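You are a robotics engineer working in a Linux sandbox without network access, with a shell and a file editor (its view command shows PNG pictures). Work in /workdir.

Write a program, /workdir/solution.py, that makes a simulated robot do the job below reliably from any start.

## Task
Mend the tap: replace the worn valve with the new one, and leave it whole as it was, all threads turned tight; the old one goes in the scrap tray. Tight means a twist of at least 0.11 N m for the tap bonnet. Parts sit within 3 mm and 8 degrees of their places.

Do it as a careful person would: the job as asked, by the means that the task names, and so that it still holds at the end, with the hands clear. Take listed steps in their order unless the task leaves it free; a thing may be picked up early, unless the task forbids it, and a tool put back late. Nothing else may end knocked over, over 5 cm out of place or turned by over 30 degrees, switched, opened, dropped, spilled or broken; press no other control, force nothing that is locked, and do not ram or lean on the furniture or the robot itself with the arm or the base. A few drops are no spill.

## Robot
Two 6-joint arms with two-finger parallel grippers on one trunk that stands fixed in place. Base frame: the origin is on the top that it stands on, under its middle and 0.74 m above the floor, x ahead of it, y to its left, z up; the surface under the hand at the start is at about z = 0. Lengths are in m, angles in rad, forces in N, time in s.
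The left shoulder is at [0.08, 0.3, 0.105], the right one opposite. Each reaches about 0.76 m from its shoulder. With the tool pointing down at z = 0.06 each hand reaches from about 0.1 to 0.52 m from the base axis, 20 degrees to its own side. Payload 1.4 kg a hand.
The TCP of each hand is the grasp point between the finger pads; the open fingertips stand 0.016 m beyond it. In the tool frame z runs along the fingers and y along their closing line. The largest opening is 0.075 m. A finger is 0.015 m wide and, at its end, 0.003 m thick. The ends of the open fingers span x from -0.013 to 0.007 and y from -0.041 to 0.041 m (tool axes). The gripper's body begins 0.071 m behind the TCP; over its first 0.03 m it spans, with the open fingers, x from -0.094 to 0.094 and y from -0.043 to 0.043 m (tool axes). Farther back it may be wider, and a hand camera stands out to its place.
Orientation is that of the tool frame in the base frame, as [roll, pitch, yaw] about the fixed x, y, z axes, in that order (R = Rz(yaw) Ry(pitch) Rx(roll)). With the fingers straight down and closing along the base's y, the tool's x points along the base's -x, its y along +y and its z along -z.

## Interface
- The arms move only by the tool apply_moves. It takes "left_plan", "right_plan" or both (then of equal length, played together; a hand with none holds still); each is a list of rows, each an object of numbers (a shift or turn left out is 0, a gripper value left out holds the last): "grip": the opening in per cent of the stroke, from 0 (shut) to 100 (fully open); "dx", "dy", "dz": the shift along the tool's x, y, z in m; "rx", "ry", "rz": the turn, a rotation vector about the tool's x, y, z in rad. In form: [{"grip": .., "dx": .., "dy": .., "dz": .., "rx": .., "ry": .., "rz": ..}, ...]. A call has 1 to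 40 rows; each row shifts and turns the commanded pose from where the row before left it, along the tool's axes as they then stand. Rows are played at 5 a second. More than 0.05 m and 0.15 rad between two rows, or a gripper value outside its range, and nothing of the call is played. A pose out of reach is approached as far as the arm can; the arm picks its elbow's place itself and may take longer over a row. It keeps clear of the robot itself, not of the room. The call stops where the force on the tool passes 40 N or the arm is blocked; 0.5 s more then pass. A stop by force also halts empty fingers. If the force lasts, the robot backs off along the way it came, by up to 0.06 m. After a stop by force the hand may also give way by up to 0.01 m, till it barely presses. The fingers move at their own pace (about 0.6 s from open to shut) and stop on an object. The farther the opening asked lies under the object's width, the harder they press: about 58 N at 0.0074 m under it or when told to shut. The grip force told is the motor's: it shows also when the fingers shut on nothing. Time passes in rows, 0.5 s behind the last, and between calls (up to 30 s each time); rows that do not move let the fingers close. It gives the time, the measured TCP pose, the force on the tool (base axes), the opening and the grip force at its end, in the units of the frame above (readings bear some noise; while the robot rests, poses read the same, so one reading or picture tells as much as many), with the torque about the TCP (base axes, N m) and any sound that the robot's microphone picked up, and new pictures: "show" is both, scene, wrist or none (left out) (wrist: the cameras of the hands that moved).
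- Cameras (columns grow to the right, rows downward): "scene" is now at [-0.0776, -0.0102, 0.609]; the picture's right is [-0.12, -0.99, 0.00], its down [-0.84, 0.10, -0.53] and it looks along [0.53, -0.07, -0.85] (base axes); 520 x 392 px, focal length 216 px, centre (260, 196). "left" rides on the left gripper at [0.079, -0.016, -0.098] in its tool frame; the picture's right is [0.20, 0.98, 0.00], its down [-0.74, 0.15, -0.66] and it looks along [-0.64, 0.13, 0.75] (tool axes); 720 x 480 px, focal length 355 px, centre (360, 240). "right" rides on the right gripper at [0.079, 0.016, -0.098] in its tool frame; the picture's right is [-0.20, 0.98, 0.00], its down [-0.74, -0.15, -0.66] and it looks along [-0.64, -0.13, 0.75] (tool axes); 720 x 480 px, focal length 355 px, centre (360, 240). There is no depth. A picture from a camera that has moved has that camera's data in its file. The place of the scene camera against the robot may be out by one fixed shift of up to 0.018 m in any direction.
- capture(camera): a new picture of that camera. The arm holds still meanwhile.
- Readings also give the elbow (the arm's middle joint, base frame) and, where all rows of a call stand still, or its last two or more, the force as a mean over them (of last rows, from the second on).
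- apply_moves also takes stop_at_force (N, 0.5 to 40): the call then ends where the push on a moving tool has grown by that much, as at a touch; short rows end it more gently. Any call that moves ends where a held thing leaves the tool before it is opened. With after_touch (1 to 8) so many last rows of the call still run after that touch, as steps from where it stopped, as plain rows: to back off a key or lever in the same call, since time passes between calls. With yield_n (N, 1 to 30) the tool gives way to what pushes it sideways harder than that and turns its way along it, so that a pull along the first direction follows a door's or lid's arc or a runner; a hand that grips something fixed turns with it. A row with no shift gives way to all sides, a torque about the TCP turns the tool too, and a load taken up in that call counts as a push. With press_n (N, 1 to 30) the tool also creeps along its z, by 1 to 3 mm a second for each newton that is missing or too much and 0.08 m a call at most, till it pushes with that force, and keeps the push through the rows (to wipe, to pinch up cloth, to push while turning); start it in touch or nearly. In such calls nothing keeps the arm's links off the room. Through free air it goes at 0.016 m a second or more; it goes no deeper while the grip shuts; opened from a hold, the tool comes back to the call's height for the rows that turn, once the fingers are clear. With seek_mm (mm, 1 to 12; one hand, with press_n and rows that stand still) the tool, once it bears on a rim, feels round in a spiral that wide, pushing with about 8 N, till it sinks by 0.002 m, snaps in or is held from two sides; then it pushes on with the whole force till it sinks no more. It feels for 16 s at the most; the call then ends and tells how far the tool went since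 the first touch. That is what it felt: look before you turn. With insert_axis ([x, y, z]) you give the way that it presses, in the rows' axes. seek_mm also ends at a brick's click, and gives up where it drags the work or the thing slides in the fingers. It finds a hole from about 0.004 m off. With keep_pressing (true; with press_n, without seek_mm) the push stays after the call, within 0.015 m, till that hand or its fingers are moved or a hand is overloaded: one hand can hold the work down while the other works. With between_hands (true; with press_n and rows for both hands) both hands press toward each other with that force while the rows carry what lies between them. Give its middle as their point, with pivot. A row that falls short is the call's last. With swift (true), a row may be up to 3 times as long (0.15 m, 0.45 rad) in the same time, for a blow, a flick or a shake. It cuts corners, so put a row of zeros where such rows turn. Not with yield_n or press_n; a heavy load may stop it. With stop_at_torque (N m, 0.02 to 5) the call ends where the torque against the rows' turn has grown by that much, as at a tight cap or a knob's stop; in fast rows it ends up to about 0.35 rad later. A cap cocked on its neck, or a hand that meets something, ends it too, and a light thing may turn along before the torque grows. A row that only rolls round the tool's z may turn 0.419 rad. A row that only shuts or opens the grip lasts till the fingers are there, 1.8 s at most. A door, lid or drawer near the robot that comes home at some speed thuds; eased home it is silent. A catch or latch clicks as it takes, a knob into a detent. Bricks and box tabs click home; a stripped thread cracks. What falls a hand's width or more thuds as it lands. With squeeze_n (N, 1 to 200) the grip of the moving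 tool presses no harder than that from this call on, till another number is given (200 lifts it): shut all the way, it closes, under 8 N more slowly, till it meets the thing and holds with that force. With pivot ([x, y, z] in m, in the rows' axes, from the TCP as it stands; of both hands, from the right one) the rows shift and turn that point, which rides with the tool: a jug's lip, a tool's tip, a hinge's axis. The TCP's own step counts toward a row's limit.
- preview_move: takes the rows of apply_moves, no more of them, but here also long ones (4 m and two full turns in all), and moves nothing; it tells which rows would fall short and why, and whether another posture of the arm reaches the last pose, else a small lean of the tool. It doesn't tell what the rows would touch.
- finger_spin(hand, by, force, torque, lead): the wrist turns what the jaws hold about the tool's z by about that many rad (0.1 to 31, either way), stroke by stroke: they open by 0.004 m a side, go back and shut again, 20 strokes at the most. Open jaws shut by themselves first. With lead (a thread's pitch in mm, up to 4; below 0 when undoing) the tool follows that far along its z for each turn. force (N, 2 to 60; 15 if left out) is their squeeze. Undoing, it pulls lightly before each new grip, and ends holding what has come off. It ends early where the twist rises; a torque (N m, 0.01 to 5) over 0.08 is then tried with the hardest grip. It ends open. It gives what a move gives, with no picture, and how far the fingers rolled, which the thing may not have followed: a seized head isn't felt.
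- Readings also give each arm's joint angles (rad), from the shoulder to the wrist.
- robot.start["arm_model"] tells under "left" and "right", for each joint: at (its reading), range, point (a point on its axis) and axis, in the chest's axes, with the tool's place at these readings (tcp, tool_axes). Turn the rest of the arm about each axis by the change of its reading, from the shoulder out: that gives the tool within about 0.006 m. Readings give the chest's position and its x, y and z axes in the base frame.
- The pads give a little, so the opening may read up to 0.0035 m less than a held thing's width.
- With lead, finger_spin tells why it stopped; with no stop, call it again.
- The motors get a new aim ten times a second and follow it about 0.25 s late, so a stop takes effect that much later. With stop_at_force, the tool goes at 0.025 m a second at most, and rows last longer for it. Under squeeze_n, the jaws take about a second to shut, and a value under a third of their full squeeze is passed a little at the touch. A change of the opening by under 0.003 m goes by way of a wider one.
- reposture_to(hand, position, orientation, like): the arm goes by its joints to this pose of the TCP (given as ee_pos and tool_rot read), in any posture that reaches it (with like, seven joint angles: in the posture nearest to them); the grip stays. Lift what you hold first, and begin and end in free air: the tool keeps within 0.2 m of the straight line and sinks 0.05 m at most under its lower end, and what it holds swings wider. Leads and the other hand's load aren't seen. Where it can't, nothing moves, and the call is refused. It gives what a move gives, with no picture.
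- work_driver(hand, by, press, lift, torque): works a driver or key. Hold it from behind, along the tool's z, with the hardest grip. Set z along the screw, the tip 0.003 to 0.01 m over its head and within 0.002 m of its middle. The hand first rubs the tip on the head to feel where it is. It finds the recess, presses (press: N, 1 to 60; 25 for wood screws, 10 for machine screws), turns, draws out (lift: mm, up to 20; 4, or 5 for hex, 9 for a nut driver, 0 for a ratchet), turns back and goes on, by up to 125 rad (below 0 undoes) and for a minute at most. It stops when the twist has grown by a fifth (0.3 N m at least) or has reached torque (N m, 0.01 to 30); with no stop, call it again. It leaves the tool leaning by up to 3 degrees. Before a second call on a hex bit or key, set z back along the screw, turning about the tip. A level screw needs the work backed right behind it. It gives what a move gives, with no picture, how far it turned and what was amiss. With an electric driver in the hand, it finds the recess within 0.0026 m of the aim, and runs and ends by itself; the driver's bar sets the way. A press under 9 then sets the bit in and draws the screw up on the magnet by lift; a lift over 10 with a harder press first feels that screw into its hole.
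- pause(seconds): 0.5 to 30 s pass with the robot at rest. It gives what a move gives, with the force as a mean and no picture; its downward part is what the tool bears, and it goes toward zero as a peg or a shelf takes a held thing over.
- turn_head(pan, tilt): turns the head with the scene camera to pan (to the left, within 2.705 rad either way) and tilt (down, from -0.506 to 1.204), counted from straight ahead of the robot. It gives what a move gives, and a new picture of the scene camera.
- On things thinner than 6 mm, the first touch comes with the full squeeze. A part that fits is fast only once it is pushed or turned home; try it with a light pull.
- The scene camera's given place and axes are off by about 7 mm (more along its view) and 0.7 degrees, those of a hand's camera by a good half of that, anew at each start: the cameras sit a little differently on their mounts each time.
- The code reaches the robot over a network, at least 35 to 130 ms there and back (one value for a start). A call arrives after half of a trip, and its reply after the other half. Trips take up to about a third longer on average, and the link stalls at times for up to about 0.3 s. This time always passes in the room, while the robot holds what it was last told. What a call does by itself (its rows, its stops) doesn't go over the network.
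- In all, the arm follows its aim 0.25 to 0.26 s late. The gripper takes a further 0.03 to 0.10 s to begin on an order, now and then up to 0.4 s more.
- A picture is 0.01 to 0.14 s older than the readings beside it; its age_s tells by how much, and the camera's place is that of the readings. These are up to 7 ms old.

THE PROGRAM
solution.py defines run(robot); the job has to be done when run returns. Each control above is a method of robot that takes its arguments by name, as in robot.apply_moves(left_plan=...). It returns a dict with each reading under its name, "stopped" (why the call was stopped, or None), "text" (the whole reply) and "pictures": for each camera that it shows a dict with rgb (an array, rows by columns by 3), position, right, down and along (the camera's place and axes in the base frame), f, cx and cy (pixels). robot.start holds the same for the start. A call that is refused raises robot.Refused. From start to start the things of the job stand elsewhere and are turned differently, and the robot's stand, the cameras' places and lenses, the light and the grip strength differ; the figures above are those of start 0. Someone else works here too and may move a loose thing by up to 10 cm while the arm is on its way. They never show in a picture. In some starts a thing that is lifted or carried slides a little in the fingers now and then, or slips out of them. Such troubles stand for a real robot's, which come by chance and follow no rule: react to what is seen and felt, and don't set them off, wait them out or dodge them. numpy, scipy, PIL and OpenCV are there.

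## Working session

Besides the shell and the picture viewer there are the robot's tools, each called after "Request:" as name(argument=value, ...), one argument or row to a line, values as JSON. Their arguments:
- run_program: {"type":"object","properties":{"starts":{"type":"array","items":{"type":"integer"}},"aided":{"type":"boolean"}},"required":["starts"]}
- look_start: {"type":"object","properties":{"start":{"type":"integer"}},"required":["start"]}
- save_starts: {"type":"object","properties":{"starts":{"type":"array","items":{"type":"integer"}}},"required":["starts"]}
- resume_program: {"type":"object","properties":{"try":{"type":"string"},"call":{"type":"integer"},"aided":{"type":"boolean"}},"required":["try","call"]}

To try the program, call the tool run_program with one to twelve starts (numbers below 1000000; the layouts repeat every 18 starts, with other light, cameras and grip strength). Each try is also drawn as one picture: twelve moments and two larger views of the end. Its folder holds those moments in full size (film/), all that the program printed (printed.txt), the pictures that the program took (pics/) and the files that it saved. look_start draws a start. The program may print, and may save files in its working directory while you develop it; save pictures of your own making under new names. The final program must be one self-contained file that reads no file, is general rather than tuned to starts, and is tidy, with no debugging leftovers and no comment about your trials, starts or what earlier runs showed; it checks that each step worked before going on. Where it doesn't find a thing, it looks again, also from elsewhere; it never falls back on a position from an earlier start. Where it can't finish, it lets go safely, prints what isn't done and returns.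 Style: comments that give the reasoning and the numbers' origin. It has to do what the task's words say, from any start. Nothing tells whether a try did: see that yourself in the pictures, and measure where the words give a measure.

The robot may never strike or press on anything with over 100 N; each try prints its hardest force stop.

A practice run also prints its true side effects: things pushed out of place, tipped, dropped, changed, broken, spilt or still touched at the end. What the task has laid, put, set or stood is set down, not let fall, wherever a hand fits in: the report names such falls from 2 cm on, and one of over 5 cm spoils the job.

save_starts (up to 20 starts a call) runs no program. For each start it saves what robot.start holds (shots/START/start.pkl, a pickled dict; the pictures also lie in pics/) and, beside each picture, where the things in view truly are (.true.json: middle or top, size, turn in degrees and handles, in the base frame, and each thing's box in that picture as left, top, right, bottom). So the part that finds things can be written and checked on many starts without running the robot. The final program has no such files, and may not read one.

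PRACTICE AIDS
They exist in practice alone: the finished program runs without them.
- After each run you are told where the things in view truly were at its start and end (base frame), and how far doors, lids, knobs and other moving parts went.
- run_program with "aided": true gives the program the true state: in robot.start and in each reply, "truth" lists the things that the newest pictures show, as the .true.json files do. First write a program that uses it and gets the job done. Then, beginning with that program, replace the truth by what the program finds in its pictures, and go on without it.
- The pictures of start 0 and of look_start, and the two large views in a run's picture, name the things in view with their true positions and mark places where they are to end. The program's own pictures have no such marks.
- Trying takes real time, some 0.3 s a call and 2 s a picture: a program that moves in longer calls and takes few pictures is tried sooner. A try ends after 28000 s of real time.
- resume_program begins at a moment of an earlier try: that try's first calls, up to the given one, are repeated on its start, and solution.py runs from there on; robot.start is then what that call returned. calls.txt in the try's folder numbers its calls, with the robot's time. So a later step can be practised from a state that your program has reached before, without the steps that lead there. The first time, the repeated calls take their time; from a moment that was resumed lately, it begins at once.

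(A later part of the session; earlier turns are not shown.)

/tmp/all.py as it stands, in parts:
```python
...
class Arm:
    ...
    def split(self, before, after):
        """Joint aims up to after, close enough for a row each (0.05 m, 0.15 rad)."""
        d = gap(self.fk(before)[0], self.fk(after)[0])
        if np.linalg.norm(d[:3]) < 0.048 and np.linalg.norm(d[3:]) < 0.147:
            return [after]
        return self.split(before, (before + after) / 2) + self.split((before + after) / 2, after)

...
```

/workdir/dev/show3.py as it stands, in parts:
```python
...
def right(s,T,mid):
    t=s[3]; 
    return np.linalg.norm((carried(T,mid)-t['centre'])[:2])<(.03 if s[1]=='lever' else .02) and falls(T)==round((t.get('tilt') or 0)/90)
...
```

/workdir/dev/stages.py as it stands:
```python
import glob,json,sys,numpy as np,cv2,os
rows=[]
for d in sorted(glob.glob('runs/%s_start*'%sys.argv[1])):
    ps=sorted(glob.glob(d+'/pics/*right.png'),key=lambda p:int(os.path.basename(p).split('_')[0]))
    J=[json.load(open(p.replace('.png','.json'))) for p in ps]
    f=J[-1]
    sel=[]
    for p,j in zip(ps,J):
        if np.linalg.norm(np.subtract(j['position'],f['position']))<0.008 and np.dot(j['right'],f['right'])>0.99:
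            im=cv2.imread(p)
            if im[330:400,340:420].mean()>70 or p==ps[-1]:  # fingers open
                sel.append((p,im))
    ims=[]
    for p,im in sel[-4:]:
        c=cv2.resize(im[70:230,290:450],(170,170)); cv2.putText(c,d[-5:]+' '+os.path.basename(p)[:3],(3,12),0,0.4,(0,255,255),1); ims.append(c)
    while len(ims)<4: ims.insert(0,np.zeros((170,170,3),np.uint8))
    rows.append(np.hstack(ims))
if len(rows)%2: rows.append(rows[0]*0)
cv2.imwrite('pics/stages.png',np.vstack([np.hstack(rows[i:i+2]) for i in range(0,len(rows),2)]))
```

View /workdir/pics/stages.png

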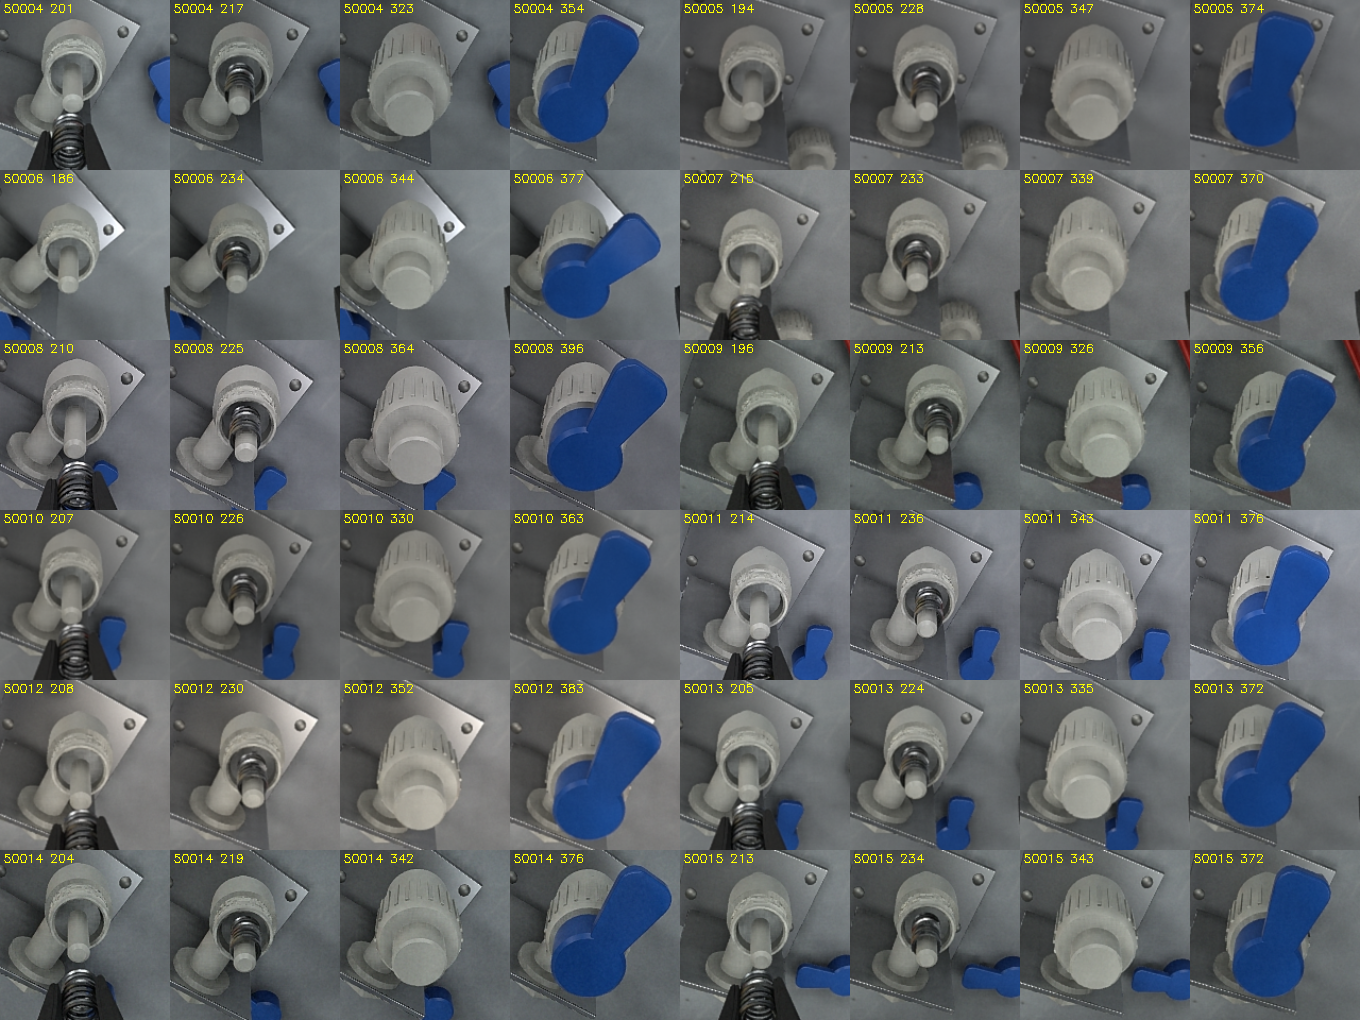

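Request:
run_program(
  starts=[50016,50017,50018,50019,50020,50021,612345,723451,834517,945173,451733,317335],
)

```text
start 50016: the program ran to its end; ended at 489 s after 339 calls; force stops 0; side effects: none; picture: runs/039_start50016/film.png
truly, at the start (base frame, m): new valve middle [0.256, 0.008, 0.024], turned 39.0 degrees; tap bonnet middle [0.246, -0.16, 0.104], turned -90.0 degrees; tap lever middle [0.233, -0.16, 0.12], turned -90.0 degrees; tap scrap top [0.245, -0.271, 0.004], turned -114.0 degrees; pulley frame middle [0.376, 0.36, 0.038], turned -90.0 degrees; cover plate middle [0.486, 0.36, 0.015], turned -90.0 degrees; cable guard middle [0.436, 0.16, 0.02], turned -90.0 degrees; rubber bumper middle [0.261, 0.325, 0.009], turned -90.0 degrees; star knob middle [0.261, 0.255, 0.009], turned -90.0 degrees; pulley wheel middle [0.346, 0.16, 0.01], turned -90.0 degrees; scrap tray middle [0.245, -0.271, 0.013], turned -114.0 degrees; long spacer middle [0.261, 0.395, 0.02], turned -90.0 degrees; short spacer middle [0.256, 0.185, 0.005], turned -90.0 degrees; brass bush middle [0.256, 0.12, 0.014], turned -90.0 degrees; tap leaflet middle [0.586, -0.1, 0.133], turned -97.0 degrees; pulley leaflet middle [0.665, 0.36, 0.133], turned -90.0 degrees
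truly, at the end (base frame, m): tap bonnet middle [0.246, -0.16, 0.104], turned 60.0 degrees; tap lever middle [0.233, -0.16, 0.12], turned -91.0 degrees; worn valve middle [0.248, -0.276, 0.028], turned -123.0 degrees; tap scrap top [0.245, -0.271, 0.004], turned -114.0 degrees; pulley frame middle [0.376, 0.36, 0.038], turned -90.0 degrees; cover plate middle [0.486, 0.36, 0.015], turned -90.0 degrees; cable guard middle [0.436, 0.16, 0.02], turned -90.0 degrees; rubber bumper middle [0.261, 0.325, 0.009], turned -90.0 degrees; star knob middle [0.261, 0.255, 0.009], turned -90.0 degrees; pulley wheel middle [0.346, 0.16, 0.01], turned -90.0 degrees; long spacer middle [0.261, 0.395, 0.02], turned -90.0 degrees; short spacer middle [0.256, 0.185, 0.005], turned -90.0 degrees; scrap tray middle [0.245, -0.271, 0.013], turned -114.0 degrees; brass bush middle [0.256, 0.12, 0.014], turned -90.0 degrees; pulley leaflet middle [0.665, 0.36, 0.133], turned -90.0 degrees; pulley wheel middle [0.346, 0.56, 0.01], turned -90.0 degrees
truly, parts that move: yellow mailer left inner wall turns from 90 (shut) to 0 (open) degrees: 0 at the start, 0 to 0 on the way, 0 at the end; yellow mailer left wall top turns from 90 (shut) to 0 (open) degrees: 0 at the start, 0 to 0 on the way, 0 at the end
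The tap is mended.

start 50017: the program ran to its end; ended at 523 s after 372 calls; force stops 0; side effects: none; picture: runs/039_start50017/film.png
truly, at the start (base frame, m): new valve middle [0.223, -0.051, 0.024], turned -83.0 degrees; tap bonnet middle [0.246, -0.16, 0.104], turned -90.0 degrees; tap lever middle [0.233, -0.16, 0.12], turned -90.0 degrees; tap scrap top [0.336, -0.28, 0.004], turned -81.0 degrees; pulley frame middle [0.376, 0.36, 0.038], turned -90.0 degrees; scrap tray middle [0.336, -0.28, 0.013], turned -81.0 degrees; cover plate middle [0.486, 0.36, 0.015], turned -90.0 degrees; cable guard middle [0.436, 0.16, 0.02], turned -90.0 degrees; rubber bumper middle [0.261, 0.325, 0.009], turned -90.0 degrees; star knob middle [0.261, 0.255, 0.009], turned -90.0 degrees; pulley wheel middle [0.346, 0.16, 0.01], turned -90.0 degrees; long spacer middle [0.261, 0.395, 0.02], turned -90.0 degrees; short spacer middle [0.256, 0.185, 0.005], turned -90.0 degrees; tap leaflet middle [0.583, -0.143, 0.133], turned -92.0 degrees; brass bush middle [0.256, 0.12, 0.014], turned -90.0 degrees; yellow mailer left lid wing middle [0.364, -0.533, 0.002], turned to 0.0 degrees (shut 90.0, open 0.0)
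truly, at the end (base frame, m): tap bonnet middle [0.246, -0.16, 0.104], turned 61.0 degrees; tap lever middle [0.233, -0.16, 0.12], turned -91.0 degrees; worn valve middle [0.342, -0.283, 0.028], turned -124.0 degrees; tap scrap top [0.336, -0.28, 0.004], turned -81.0 degrees; pulley frame middle [0.376, 0.36, 0.038], turned -90.0 degrees; cover plate middle [0.486, 0.36, 0.015], turned -90.0 degrees; cable guard middle [0.436, 0.16, 0.02], turned -90.0 degrees; rubber bumper middle [0.261, 0.325, 0.009], turned -90.0 degrees; star knob middle [0.261, 0.255, 0.009], turned -90.0 degrees; pulley wheel middle [0.346, 0.16, 0.01], turned -90.0 degrees; long spacer middle [0.261, 0.395, 0.02], turned -90.0 degrees; short spacer middle [0.256, 0.185, 0.005], turned -90.0 degrees; brass bush middle [0.256, 0.12, 0.014], turned -90.0 degrees; scrap tray middle [0.336, -0.28, 0.013], turned -81.0 degrees; pulley leaflet middle [0.665, 0.36, 0.133], turned -90.0 degrees; pulley wheel middle [0.346, 0.56, 0.01], turned -90.0 degrees
truly, parts that move: yellow mailer left lid wing turns from 90 (shut) to 0 (open) degrees: 0 at the start, 0 to 0 on the way, 0 at the end; yellow mailer left inner wall turns from 90 (shut) to 0 (open) degrees: 0 at the start, 0 to 0 on the way, 0 at the end; yellow mailer left wall top turns from 90 (shut) to 0 (open) degrees: 0 at the start, 0 to 0 on the way, 0 at the end
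The tap is mended.

start 50018: the program ran to its end; ended at 546 s after 351 calls; force stops 0; side effects: none; picture: runs/039_start50018/film.png
truly, at the start (base frame, m): new valve middle [0.342, -0.068, 0.024], turned 121.0 degrees; tap bonnet middle [0.246, -0.16, 0.104], turned -90.0 degrees; tap lever middle [0.233, -0.16, 0.12], turned -90.0 degrees; tap scrap top [0.176, -0.028, 0.004], turned -174.0 degrees; pulley frame middle [0.376, 0.36, 0.038], turned -90.0 degrees; cover plate middle [0.486, 0.36, 0.015], turned -90.0 degrees; cable guard middle [0.436, 0.16, 0.02], turned -90.0 degrees; rubber bumper middle [0.261, 0.325, 0.009], turned -90.0 degrees; star knob middle [0.261, 0.255, 0.009], turned -90.0 degrees; pulley wheel middle [0.346, 0.16, 0.01], turned -90.0 degrees; long spacer middle [0.261, 0.395, 0.02], turned -90.0 degrees; tap leaflet middle [0.525, -0.123, 0.133], turned -78.0 degrees; short spacer middle [0.256, 0.185, 0.005], turned -90.0 degrees; brass bush middle [0.256, 0.12, 0.014], turned -90.0 degrees; pulley leaflet middle [0.665, 0.36, 0.133], turned -90.0 degrees; yellow mailer left lid wing middle [0.364, -0.533, 0.002], turned to 0.0 degrees (shut 90.0, open 0.0)
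truly, at the end (base frame, m): tap bonnet middle [0.246, -0.16, 0.104], turned 57.0 degrees; tap lever middle [0.233, -0.16, 0.12], turned -90.0 degrees; worn valve middle [0.181, -0.031, 0.028], turned -55.0 degrees; tap scrap top [0.176, -0.028, 0.004], turned -174.0 degrees; pulley frame middle [0.376, 0.36, 0.038], turned -90.0 degrees; cover plate middle [0.486, 0.36, 0.015], turned -90.0 degrees; cable guard middle [0.436, 0.16, 0.02], turned -90.0 degrees; rubber bumper middle [0.261, 0.325, 0.009], turned -90.0 degrees; star knob middle [0.261, 0.255, 0.009], turned -90.0 degrees; pulley wheel middle [0.346, 0.16, 0.01], turned -90.0 degrees; long spacer middle [0.261, 0.395, 0.02], turned -90.0 degrees; short spacer middle [0.256, 0.185, 0.005], turned -90.0 degrees; brass bush middle [0.256, 0.12, 0.014], turned -90.0 degrees; scrap tray middle [0.176, -0.028, 0.013], turned -174.0 degrees; pulley leaflet middle [0.665, 0.36, 0.133], turned -90.0 degrees; pulley wheel middle [0.346, 0.56, 0.01], turned -90.0 degrees
truly, parts that move: yellow mailer left lid wing turns from 90 (shut) to 0 (open) degrees: 0 at the start, 0 to 0 on the way, 0 at the end; yellow mailer left inner wall turns from 90 (shut) to 0 (open) degrees: 0 at the start, 0 to 0 on the way, 0 at the end; yellow mailer left wall top turns from 90 (shut) to 0 (open) degrees: 0 at the start, 0 to 0 on the way, 0 at the end; yellow mailer left outer wall turns from 90 (shut) to 0 (open) degrees: -0 at the start, -0 to -0 on the way, -0 at the end; yellow mailer left back ear turns from 90 (shut) to 0 (open) degrees: 0 at the start, 0 to 0 on the way, 0 at the end
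Trying again, since a move ended early: stopped in row 8 (right hand): the held thing left the tool; the commanded pose is now the measured one.
The tap is mended.

start 50019: the program ran to its end; ended at 477 s after 327 calls; force stops 0; side effects: none; picture: runs/039_start50019/film.png
truly, at the start (base frame, m): new valve middle [0.063, -0.107, 0.024], turned 162.0 degrees; tap bonnet middle [0.246, -0.16, 0.104], turned -90.0 degrees; tap lever middle [0.233, -0.16, 0.12], turned -90.0 degrees; tap scrap top [0.236, -0.015, 0.004], turned -171.0 degrees; pulley frame middle [0.376, 0.36, 0.038], turned -90.0 degrees; cover plate middle [0.486, 0.36, 0.015], turned -90.0 degrees; cable guard middle [0.436, 0.16, 0.02], turned -90.0 degrees; rubber bumper middle [0.261, 0.325, 0.009], turned -90.0 degrees; star knob middle [0.261, 0.255, 0.009], turned -90.0 degrees; pulley wheel middle [0.346, 0.16, 0.01], turned -90.0 degrees; long spacer middle [0.261, 0.395, 0.02], turned -90.0 degrees; short spacer middle [0.256, 0.185, 0.005], turned -90.0 degrees; tap leaflet middle [0.524, -0.106, 0.133], turned -81.0 degrees; brass bush middle [0.256, 0.12, 0.014], turned -90.0 degrees; yellow mailer left lid wing middle [0.364, -0.533, 0.002], turned to 0.0 degrees (shut 90.0, open 0.0); pulley leaflet middle [0.665, 0.36, 0.133], turned -90.0 degrees
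truly, at the end (base frame, m): tap bonnet middle [0.246, -0.16, 0.104], turned 71.0 degrees; tap lever middle [0.233, -0.16, 0.12], turned -90.0 degrees; worn valve middle [0.235, -0.012, 0.028], turned -73.0 degrees; tap scrap top [0.236, -0.015, 0.004], turned -171.0 degrees; pulley frame middle [0.376, 0.36, 0.038], turned -90.0 degrees; cover plate middle [0.486, 0.36, 0.015], turned -90.0 degrees; cable guard middle [0.436, 0.16, 0.02], turned -90.0 degrees; rubber bumper middle [0.261, 0.325, 0.009], turned -90.0 degrees; star knob middle [0.261, 0.255, 0.009], turned -90.0 degrees; pulley wheel middle [0.346, 0.16, 0.01], turned -90.0 degrees; long spacer middle [0.261, 0.395, 0.02], turned -90.0 degrees; short spacer middle [0.256, 0.185, 0.005], turned -90.0 degrees; brass bush middle [0.256, 0.12, 0.014], turned -90.0 degrees; scrap tray middle [0.236, -0.015, 0.013], turned -171.0 degrees; pulley leaflet middle [0.665, 0.36, 0.133], turned -90.0 degrees; pulley wheel middle [0.346, 0.56, 0.01], turned -90.0 degrees
truly, parts that move: yellow mailer left lid wing turns from 90 (shut) to 0 (open) degrees: 0 at the start, 0 to 0 on the way, 0 at the end; yellow mailer left inner wall turns from 90 (shut) to 0 (open) degrees: 0 at the start, 0 to 0 on the way, 0 at the end; yellow mailer left wall top turns from 90 (shut) to 0 (open) degrees: 0 at the start, 0 to 0 on the way, 0 at the end
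The tap is mended.

start 50020: the program ran to its end; ended at 521 s after 345 calls; force stops 0; side effects: none; picture: runs/039_start50020/film.png
truly, at the start (base frame, m): new valve middle [0.283, -0.06, 0.024], turned 29.0 degrees; tap bonnet middle [0.246, -0.16, 0.104], turned -90.0 degrees; tap lever middle [0.233, -0.16, 0.12], turned -90.0 degrees; tap scrap top [0.163, 0.045, 0.004], turned -77.0 degrees; pulley frame middle [0.376, 0.36, 0.038], turned -90.0 degrees; cover plate middle [0.486, 0.36, 0.015], turned -90.0 degrees; cable guard middle [0.436, 0.16, 0.02], turned -90.0 degrees; rubber bumper middle [0.261, 0.325, 0.009], turned -90.0 degrees; star knob middle [0.261, 0.255, 0.009], turned -90.0 degrees; pulley wheel middle [0.346, 0.16, 0.01], turned -90.0 degrees; long spacer middle [0.261, 0.395, 0.02], turned -90.0 degrees; short spacer middle [0.256, 0.185, 0.005], turned -90.0 degrees; yellow mailer left inner wall middle [0.191, -0.453, 0.002], turned to 0.0 degrees (shut 90.0, open 0.0); yellow mailer left wall top middle [0.191, -0.483, 0.002], turned to 0.0 degrees (shut 90.0, open 0.0); brass bush middle [0.256, 0.12, 0.014], turned -90.0 degrees; yellow mailer left back ear middle [0.276, -0.519, 0.002], turned to 0.0 degrees (shut 90.0, open 0.0)
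truly, at the end (base frame, m): tap bonnet middle [0.246, -0.16, 0.104], turned 58.0 degrees; tap lever middle [0.233, -0.16, 0.12], turned -90.0 degrees; worn valve middle [0.168, 0.042, 0.028], turned -56.0 degrees; tap scrap top [0.163, 0.045, 0.004], turned -77.0 degrees; pulley frame middle [0.376, 0.36, 0.038], turned -90.0 degrees; cover plate middle [0.486, 0.36, 0.015], turned -90.0 degrees; cable guard middle [0.436, 0.16, 0.02], turned -90.0 degrees; rubber bumper middle [0.261, 0.325, 0.009], turned -90.0 degrees; star knob middle [0.261, 0.255, 0.009], turned -90.0 degrees; pulley wheel middle [0.346, 0.16, 0.01], turned -90.0 degrees; long spacer middle [0.261, 0.395, 0.02], turned -90.0 degrees; short spacer middle [0.256, 0.185, 0.005], turned -90.0 degrees; brass bush middle [0.256, 0.12, 0.014], turned -90.0 degrees; pulley leaflet middle [0.665, 0.36, 0.133], turned -90.0 degrees; tap leaflet middle [0.501, -0.117, 0.133], turned -107.0 degrees; pulley wheel middle [0.346, 0.56, 0.01], turned -90.0 degrees
truly, parts that move: yellow mailer left inner wall turns from 90 (shut) to 0 (open) degrees: 0 at the start, 0 to 0 on the way, 0 at the end; yellow mailer left wall top turns from 90 (shut) to 0 (open) degrees: 0 at the start, 0 to 0 on the way, 0 at the end; yellow mailer left back ear turns from 90 (shut) to 0 (open) degrees: 0 at the start, 0 to 0 on the way, 0 at the end; yellow mailer left outer wall turns from 90 (shut) to 0 (open) degrees: -0 at the start, -0 to -0 on the way, -0 at the end
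The tap is mended.

start 50021: the program ran to its end; ended at 486 s after 335 calls; force stops 0; side effects: none; picture: runs/039_start50021/film.png
truly, at the start (base frame, m): new valve middle [0.21, -0.078, 0.024], turned 9.0 degrees; tap bonnet middle [0.246, -0.16, 0.104], turned -90.0 degrees; tap lever middle [0.233, -0.16, 0.12], turned -90.0 degrees; tap scrap top [0.251, -0.286, 0.004], turned -95.0 degrees; pulley frame middle [0.376, 0.36, 0.038], turned -90.0 degrees; cover plate middle [0.486, 0.36, 0.015], turned -90.0 degrees; cable guard middle [0.436, 0.16, 0.02], turned -90.0 degrees; rubber bumper middle [0.261, 0.325, 0.009], turned -90.0 degrees; star knob middle [0.261, 0.255, 0.009], turned -90.0 degrees; pulley wheel middle [0.346, 0.16, 0.01], turned -90.0 degrees; scrap tray middle [0.251, -0.286, 0.013], turned -95.0 degrees; long spacer middle [0.261, 0.395, 0.02], turned -90.0 degrees; short spacer middle [0.256, 0.185, 0.005], turned -90.0 degrees; tap leaflet middle [0.584, -0.133, 0.133], turned -80.0 degrees; brass bush middle [0.256, 0.12, 0.014], turned -90.0 degrees; pulley leaflet middle [0.665, 0.36, 0.133], turned -90.0 degrees
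truly, at the end (base frame, m): tap bonnet middle [0.246, -0.16, 0.104], turned 37.0 degrees; tap lever middle [0.233, -0.16, 0.12], turned -90.0 degrees; worn valve middle [0.252, -0.286, 0.028], turned -125.0 degrees; tap scrap top [0.251, -0.286, 0.004], turned -95.0 degrees; pulley frame middle [0.376, 0.36, 0.038], turned -90.0 degrees; cover plate middle [0.486, 0.36, 0.015], turned -90.0 degrees; cable guard middle [0.436, 0.16, 0.02], turned -90.0 degrees; rubber bumper middle [0.261, 0.325, 0.009], turned -90.0 degrees; star knob middle [0.261, 0.255, 0.009], turned -90.0 degrees; pulley wheel middle [0.346, 0.16, 0.01], turned -90.0 degrees; long spacer middle [0.261, 0.395, 0.02], turned -90.0 degrees; short spacer middle [0.256, 0.185, 0.005], turned -90.0 degrees; scrap tray middle [0.251, -0.286, 0.013], turned -95.0 degrees; brass bush middle [0.256, 0.12, 0.014], turned -90.0 degrees; pulley leaflet middle [0.665, 0.36, 0.133], turned -90.0 degrees; pulley wheel middle [0.346, 0.56, 0.01], turned -90.0 degrees
truly, parts that move: yellow mailer left inner wall turns from 90 (shut) to 0 (open) degrees: 0 at the start, 0 to 0 on the way, 0 at the end; yellow mailer left wall top turns from 90 (shut) to 0 (open) degrees: 0 at the start, 0 to 0 on the way, 0 at the end
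The tap is mended.

start 612345: the program ran to its end; ended at 481 s after 335 calls; force stops 0; side effects: none; picture: runs/039_start612345/film.png
truly, at the start (base frame, m): new valve middle [0.171, -0.144, 0.024], turned -166.0 degrees; tap bonnet middle [0.246, -0.16, 0.104], turned -90.0 degrees; tap lever middle [0.233, -0.16, 0.12], turned -90.0 degrees; tap scrap top [0.213, 0.002, 0.004], turned -61.0 degrees; pulley frame middle [0.376, 0.36, 0.038], turned -90.0 degrees; cover plate middle [0.486, 0.36, 0.015], turned -90.0 degrees; cable guard middle [0.436, 0.16, 0.02], turned -90.0 degrees; rubber bumper middle [0.261, 0.325, 0.009], turned -90.0 degrees; star knob middle [0.261, 0.255, 0.009], turned -90.0 degrees; pulley wheel middle [0.346, 0.16, 0.01], turned -90.0 degrees; tap leaflet middle [0.509, -0.141, 0.133], turned -75.0 degrees; long spacer middle [0.261, 0.395, 0.02], turned -90.0 degrees; short spacer middle [0.256, 0.185, 0.005], turned -90.0 degrees; brass bush middle [0.256, 0.12, 0.014], turned -90.0 degrees; yellow mailer left lid wing middle [0.364, -0.533, 0.002], turned to 0.0 degrees (shut 90.0, open 0.0); pulley leaflet middle [0.665, 0.36, 0.133], turned -90.0 degrees
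truly, at the end (base frame, m): tap bonnet middle [0.246, -0.16, 0.104], turned 68.0 degrees; tap lever middle [0.233, -0.16, 0.12], turned -91.0 degrees; worn valve middle [0.213, -0.001, 0.028], turned -72.0 degrees; tap scrap top [0.213, 0.002, 0.004], turned -61.0 degrees; pulley frame middle [0.376, 0.36, 0.038], turned -90.0 degrees; cover plate middle [0.486, 0.36, 0.015], turned -90.0 degrees; cable guard middle [0.436, 0.16, 0.02], turned -90.0 degrees; rubber bumper middle [0.261, 0.325, 0.009], turned -90.0 degrees; star knob middle [0.261, 0.255, 0.009], turned -90.0 degrees; pulley wheel middle [0.346, 0.16, 0.01], turned -90.0 degrees; long spacer middle [0.261, 0.395, 0.02], turned -90.0 degrees; short spacer middle [0.256, 0.185, 0.005], turned -90.0 degrees; brass bush middle [0.256, 0.12, 0.014], turned -90.0 degrees; scrap tray middle [0.213, 0.002, 0.013], turned -61.0 degrees; pulley leaflet middle [0.665, 0.36, 0.133], turned -90.0 degrees; pulley wheel middle [0.346, 0.56, 0.01], turned -90.0 degrees
truly, parts that move: yellow mailer left lid wing turns from 90 (shut) to 0 (open) degrees: 0 at the start, 0 to 0 on the way, 0 at the end; yellow mailer left inner wall turns from 90 (shut) to 0 (open) degrees: 0 at the start, 0 to 0 on the way, 0 at the end; yellow mailer left wall top turns from 90 (shut) to 0 (open) degrees: 0 at the start, 0 to 0 on the way, 0 at the end
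The tap is mended.

start 723451: the program ran to its end; ended at 501 s after 344 calls; force stops 0; side effects: none; picture: runs/039_start723451/film.png
truly, at the start (base frame, m): new valve middle [0.223, -0.051, 0.024], turned -83.0 degrees; tap bonnet middle [0.246, -0.16, 0.104], turned -90.0 degrees; tap lever middle [0.233, -0.16, 0.12], turned -90.0 degrees; tap scrap top [0.336, -0.28, 0.004], turned -81.0 degrees; pulley frame middle [0.376, 0.36, 0.038], turned -90.0 degrees; scrap tray middle [0.336, -0.28, 0.013], turned -81.0 degrees; cover plate middle [0.486, 0.36, 0.015], turned -90.0 degrees; cable guard middle [0.436, 0.16, 0.02], turned -90.0 degrees; rubber bumper middle [0.261, 0.325, 0.009], turned -90.0 degrees; star knob middle [0.261, 0.255, 0.009], turned -90.0 degrees; pulley wheel middle [0.346, 0.16, 0.01], turned -90.0 degrees; long spacer middle [0.261, 0.395, 0.02], turned -90.0 degrees; short spacer middle [0.256, 0.185, 0.005], turned -90.0 degrees; tap leaflet middle [0.583, -0.143, 0.133], turned -92.0 degrees; brass bush middle [0.256, 0.12, 0.014], turned -90.0 degrees; yellow mailer left lid wing middle [0.364, -0.533, 0.002], turned to 0.0 degrees (shut 90.0, open 0.0)
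truly, at the end (base frame, m): tap bonnet middle [0.246, -0.16, 0.104], turned 64.0 degrees; tap lever middle [0.233, -0.16, 0.12], turned -89.0 degrees; worn valve middle [0.341, -0.287, 0.028], turned -124.0 degrees; tap scrap top [0.336, -0.28, 0.004], turned -81.0 degrees; pulley frame middle [0.376, 0.36, 0.038], turned -90.0 degrees; cover plate middle [0.486, 0.36, 0.015], turned -90.0 degrees; cable guard middle [0.436, 0.16, 0.02], turned -90.0 degrees; rubber bumper middle [0.261, 0.325, 0.009], turned -90.0 degrees; star knob middle [0.261, 0.255, 0.009], turned -90.0 degrees; pulley wheel middle [0.346, 0.16, 0.01], turned -90.0 degrees; long spacer middle [0.261, 0.395, 0.02], turned -90.0 degrees; short spacer middle [0.256, 0.185, 0.005], turned -90.0 degrees; brass bush middle [0.256, 0.12, 0.014], turned -90.0 degrees; scrap tray middle [0.336, -0.28, 0.013], turned -81.0 degrees; pulley leaflet middle [0.665, 0.36, 0.133], turned -90.0 degrees; pulley wheel middle [0.346, 0.56, 0.01], turned -90.0 degrees
truly, parts that move: yellow mailer left lid wing turns from 90 (shut) to 0 (open) degrees: 0 at the start, 0 to 0 on the way, 0 at the end; yellow mailer left inner wall turns from 90 (shut) to 0 (open) degrees: 0 at the start, 0 to 0 on the way, 0 at the end; yellow mailer left wall top turns from 90 (shut) to 0 (open) degrees: 0 at the start, 0 to 0 on the way, 0 at the end; yellow mailer left back ear turns from 90 (shut) to 0 (open) degrees: 0 at the start, 0 to 0 on the way, 0 at the end
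The tap is mended.

start 834517: the program ran to its end; ended at 540 s after 345 calls; force stops 0; side effects: none; picture: runs/039_start834517/film.png
truly, at the start (base frame, m): new valve middle [0.223, 0.001, 0.024], turned -145.0 degrees; tap bonnet middle [0.246, -0.21, 0.104], turned -90.0 degrees; tap lever middle [0.233, -0.21, 0.12], turned -90.0 degrees; tap scrap top [0.235, -0.337, 0.004], turned 98.0 degrees; pulley frame middle [0.376, 0.31, 0.038], turned -90.0 degrees; cover plate middle [0.486, 0.31, 0.015], turned -90.0 degrees; long spacer middle [0.261, 0.345, 0.02], turned -90.0 degrees; rubber bumper middle [0.261, 0.275, 0.009], turned -90.0 degrees; star knob middle [0.261, 0.205, 0.009], turned -90.0 degrees; scrap tray middle [0.235, -0.337, 0.013], turned 98.0 degrees; cable guard middle [0.436, 0.11, 0.02], turned -90.0 degrees; pulley wheel middle [0.346, 0.11, 0.01], turned -90.0 degrees; tap leaflet middle [0.581, -0.163, 0.133], turned -92.0 degrees; short spacer middle [0.256, 0.135, 0.005], turned -90.0 degrees; pulley wheel middle [0.346, 0.51, 0.01], turned -90.0 degrees; pulley leaflet middle [0.665, 0.31, 0.133], turned -90.0 degrees
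truly, at the end (base frame, m): tap bonnet middle [0.246, -0.21, 0.104], turned 69.0 degrees; tap lever middle [0.233, -0.21, 0.12], turned -90.0 degrees; worn valve middle [0.238, -0.342, 0.028], turned -123.0 degrees; tap scrap top [0.235, -0.337, 0.004], turned 98.0 degrees; pulley frame middle [0.376, 0.31, 0.038], turned -90.0 degrees; cover plate middle [0.486, 0.31, 0.015], turned -90.0 degrees; long spacer middle [0.261, 0.345, 0.02], turned -90.0 degrees; rubber bumper middle [0.261, 0.275, 0.009], turned -90.0 degrees; star knob middle [0.261, 0.205, 0.009], turned -90.0 degrees; cable guard middle [0.436, 0.11, 0.02], turned -90.0 degrees; pulley wheel middle [0.346, 0.11, 0.01], turned -90.0 degrees; short spacer middle [0.256, 0.135, 0.005], turned -90.0 degrees; scrap tray middle [0.235, -0.337, 0.013], turned 98.0 degrees; pulley wheel middle [0.346, 0.51, 0.01], turned -90.0 degrees; pulley leaflet middle [0.665, 0.31, 0.133], turned -90.0 degrees; brass bush middle [0.256, 0.07, 0.014], turned -90.0 degrees
truly, parts that move: yellow mailer left inner wall turns from 90 (shut) to 0 (open) degrees: 0 at the start, 0 to 0 on the way, 0 at the end; yellow mailer left wall top turns from 90 (shut) to 0 (open) degrees: 0 at the start, 0 to 0 on the way, 0 at the end; yellow mailer left outer wall turns from 90 (shut) to 0 (open) degrees: -0 at the start, -0 to -0 on the way, -0 at the end
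Trying again, since the lever was not where it had been.
The tap is mended.

start 945173: the program ran to its end; ended at 473 s after 315 calls; force stops 0; side effects: none; picture: runs/039_start945173/film.png
truly, at the start (base frame, m): new valve middle [0.158, -0.116, 0.024], turned -93.0 degrees; tap bonnet middle [0.196, -0.21, 0.104], turned -90.0 degrees; tap lever middle [0.183, -0.21, 0.12], turned -90.0 degrees; tap scrap top [0.226, -0.356, 0.004], turned 85.0 degrees; cover plate middle [0.436, 0.31, 0.015], turned -90.0 degrees; pulley frame middle [0.326, 0.31, 0.038], turned -90.0 degrees; scrap tray middle [0.226, -0.356, 0.013], turned 85.0 degrees; tap leaflet middle [0.444, -0.166, 0.133], turned -85.0 degrees; cable guard middle [0.386, 0.11, 0.02], turned -90.0 degrees; pulley leaflet middle [0.615, 0.31, 0.133], turned -90.0 degrees; rubber bumper middle [0.211, 0.275, 0.009], turned -90.0 degrees; star knob middle [0.211, 0.205, 0.009], turned -90.0 degrees; pulley wheel middle [0.296, 0.11, 0.01], turned -90.0 degrees; short spacer middle [0.206, 0.135, 0.005], turned -90.0 degrees; yellow mailer left inner wall middle [0.141, -0.503, 0.002], turned to 0.0 degrees (shut 90.0, open 0.0); yellow mailer left wall top middle [0.141, -0.533, 0.002], turned to 0.0 degrees (shut 90.0, open 0.0)
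truly, at the end (base frame, m): tap bonnet middle [0.196, -0.21, 0.104], turned 55.0 degrees; tap lever middle [0.183, -0.21, 0.12], turned -90.0 degrees; worn valve middle [0.225, -0.358, 0.028], turned -142.0 degrees; tap scrap top [0.226, -0.356, 0.004], turned 85.0 degrees; cover plate middle [0.436, 0.31, 0.015], turned -90.0 degrees; pulley frame middle [0.326, 0.31, 0.038], turned -90.0 degrees; cable guard middle [0.386, 0.11, 0.02], turned -90.0 degrees; pulley leaflet middle [0.615, 0.31, 0.133], turned -90.0 degrees; long spacer middle [0.211, 0.345, 0.02], turned -90.0 degrees; rubber bumper middle [0.211, 0.275, 0.009], turned -90.0 degrees; star knob middle [0.211, 0.205, 0.009], turned -90.0 degrees; pulley wheel middle [0.296, 0.11, 0.01], turned -90.0 degrees; scrap tray middle [0.226, -0.356, 0.013], turned 85.0 degrees; short spacer middle [0.206, 0.135, 0.005], turned -90.0 degrees; tap leaflet middle [0.444, -0.166, 0.133], turned -85.0 degrees; brass bush middle [0.206, 0.07, 0.014], turned -90.0 degrees
truly, parts that move: yellow mailer left inner wall turns from 90 (shut) to 0 (open) degrees: 0 at the start, 0 to 0 on the way, 0 at the end; yellow mailer left wall top turns from 90 (shut) to 0 (open) degrees: 0 at the start, 0 to 0 on the way, 0 at the end; yellow mailer left back ear turns from 90 (shut) to 0 (open) degrees: 0 at the start, 0 to 0 on the way, 0 at the end; yellow mailer left outer wall turns from 90 (shut) to 0 (open) degrees: -0 at the start, -0 to -0 on the way, -0 at the end
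The tap is mended.

start 451733: the program ran to its end; ended at 555 s after 363 calls; force stops 0; side effects: none; picture: runs/039_start451733/film.png
truly, at the start (base frame, m): new valve middle [0.203, -0.254, 0.024], turned -31.0 degrees; tap bonnet middle [0.246, -0.16, 0.104], turned -90.0 degrees; tap lever middle [0.233, -0.16, 0.12], turned -90.0 degrees; tap scrap top [0.181, -0.073, 0.004], turned -125.0 degrees; pulley frame middle [0.376, 0.36, 0.038], turned -90.0 degrees; tap leaflet middle [0.498, -0.117, 0.133], turned -96.0 degrees; cover plate middle [0.486, 0.36, 0.015], turned -90.0 degrees; cable guard middle [0.436, 0.16, 0.02], turned -90.0 degrees; rubber bumper middle [0.261, 0.325, 0.009], turned -90.0 degrees; star knob middle [0.261, 0.255, 0.009], turned -90.0 degrees; pulley wheel middle [0.346, 0.16, 0.01], turned -90.0 degrees; long spacer middle [0.261, 0.395, 0.02], turned -90.0 degrees; short spacer middle [0.256, 0.185, 0.005], turned -90.0 degrees; brass bush middle [0.256, 0.12, 0.014], turned -90.0 degrees; pulley leaflet middle [0.665, 0.36, 0.133], turned -90.0 degrees; scrap tray middle [0.181, -0.073, 0.013], turned -125.0 degrees
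truly, at the end (base frame, m): tap bonnet middle [0.246, -0.16, 0.104], turned 67.0 degrees; tap lever middle [0.233, -0.16, 0.12], turned -91.0 degrees; worn valve middle [0.187, -0.08, 0.028], turned -73.0 degrees; tap scrap top [0.181, -0.073, 0.004], turned -125.0 degrees; pulley frame middle [0.376, 0.36, 0.038], turned -90.0 degrees; cover plate middle [0.486, 0.36, 0.015], turned -90.0 degrees; cable guard middle [0.436, 0.16, 0.02], turned -90.0 degrees; rubber bumper middle [0.261, 0.325, 0.009], turned -90.0 degrees; star knob middle [0.261, 0.255, 0.009], turned -90.0 degrees; pulley wheel middle [0.346, 0.16, 0.01], turned -90.0 degrees; long spacer middle [0.261, 0.395, 0.02], turned -90.0 degrees; short spacer middle [0.256, 0.185, 0.005], turned -90.0 degrees; scrap tray middle [0.181, -0.073, 0.013], turned -125.0 degrees; brass bush middle [0.256, 0.12, 0.014], turned -90.0 degrees; pulley leaflet middle [0.665, 0.36, 0.133], turned -90.0 degrees; tap leaflet middle [0.498, -0.117, 0.133], turned -96.0 degrees
truly, parts that move: yellow mailer left inner wall turns from 90 (shut) to 0 (open) degrees: 0 at the start, 0 to 0 on the way, 0 at the end; yellow mailer left wall top turns from 90 (shut) to 0 (open) degrees: 0 at the start, 0 to 0 on the way, 0 at the end
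Trying again, since the lever was not where it had been.
The tap is mended.

start 317335: the program ran to its end; ended at 598 s after 379 calls; force stops 0; side effects: none; picture: runs/039_start317335/film.png
truly, at the start (base frame, m): new valve middle [0.223, -0.051, 0.024], turned -83.0 degrees; tap bonnet middle [0.246, -0.16, 0.104], turned -90.0 degrees; tap lever middle [0.233, -0.16, 0.12], turned -90.0 degrees; tap scrap top [0.336, -0.28, 0.004], turned -81.0 degrees; pulley frame middle [0.376, 0.36, 0.038], turned -90.0 degrees; scrap tray middle [0.336, -0.28, 0.013], turned -81.0 degrees; cover plate middle [0.486, 0.36, 0.015], turned -90.0 degrees; cable guard middle [0.436, 0.16, 0.02], turned -90.0 degrees; rubber bumper middle [0.261, 0.325, 0.009], turned -90.0 degrees; star knob middle [0.261, 0.255, 0.009], turned -90.0 degrees; pulley wheel middle [0.346, 0.16, 0.01], turned -90.0 degrees; long spacer middle [0.261, 0.395, 0.02], turned -90.0 degrees; short spacer middle [0.256, 0.185, 0.005], turned -90.0 degrees; tap leaflet middle [0.583, -0.143, 0.133], turned -92.0 degrees; brass bush middle [0.256, 0.12, 0.014], turned -90.0 degrees; yellow mailer left lid wing middle [0.364, -0.533, 0.002], turned to 0.0 degrees (shut 90.0, open 0.0)
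truly, at the end (base frame, m): tap bonnet middle [0.246, -0.16, 0.104], turned 74.0 degrees; tap lever middle [0.233, -0.16, 0.12], turned -90.0 degrees; worn valve middle [0.338, -0.281, 0.028], turned -124.0 degrees; tap scrap top [0.336, -0.28, 0.004], turned -81.0 degrees; pulley frame middle [0.376, 0.36, 0.038], turned -90.0 degrees; cover plate middle [0.486, 0.36, 0.015], turned -90.0 degrees; cable guard middle [0.436, 0.16, 0.02], turned -90.0 degrees; rubber bumper middle [0.261, 0.325, 0.009], turned -90.0 degrees; star knob middle [0.261, 0.255, 0.009], turned -90.0 degrees; pulley wheel middle [0.346, 0.16, 0.01], turned -90.0 degrees; long spacer middle [0.261, 0.395, 0.02], turned -90.0 degrees; short spacer middle [0.256, 0.185, 0.005], turned -90.0 degrees; brass bush middle [0.256, 0.12, 0.014], turned -90.0 degrees; scrap tray middle [0.336, -0.28, 0.013], turned -81.0 degrees; pulley leaflet middle [0.665, 0.36, 0.133], turned -90.0 degrees; pulley wheel middle [0.346, 0.56, 0.01], turned -90.0 degrees
truly, parts that move: yellow mailer left lid wing turns from 90 (shut) to 0 (open) degrees: 0 at the start, 0 to 0 on the way, 0 at the end; yellow mailer left inner wall turns from 90 (shut) to 0 (open) degrees: 0 at the start, 0 to 0 on the way, 0 at the end; yellow mailer left wall top turns from 90 (shut) to 0 (open) degrees: 0 at the start, 0 to 0 on the way, 0 at the end
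Trying again, since the spring was not where it had been.
Trying again, since the spring was not where it had been.
The tap is mended.
```

```bash
cd /workdir && python3 dev/stages.py 039 && python3 - <<'E'
import glob,numpy as np,cv2,os
def sheet(d,lo,hi,out):
    ps=sorted(glob.glob(d+'/pics/*right.png'),key=lambda p:int(os.path.basename(p).split('_')[0]))[lo:hi]
    ims=[cv2.resize(cv2.imread(p)[20:400,110:620],(180,134)) for p in ps]
    for im,p in zip(ims,ps): cv2.putText(im,os.path.basename(p)[:3],(3,14),0,0.5,(0,255,255),1)
    while len(ims)%8: ims.append(ims[0]*0)
    cv2.imwrite(out,np.vstack([np.hstack(ims[i:i+8]) for i in range(0,len(ims),8)]))
sheet('runs/039_start50018',8,64,'pics/a.png')
sheet('runs/039_start317335',18,66,'pics/b.png')
E
```

```text
(no output)
```

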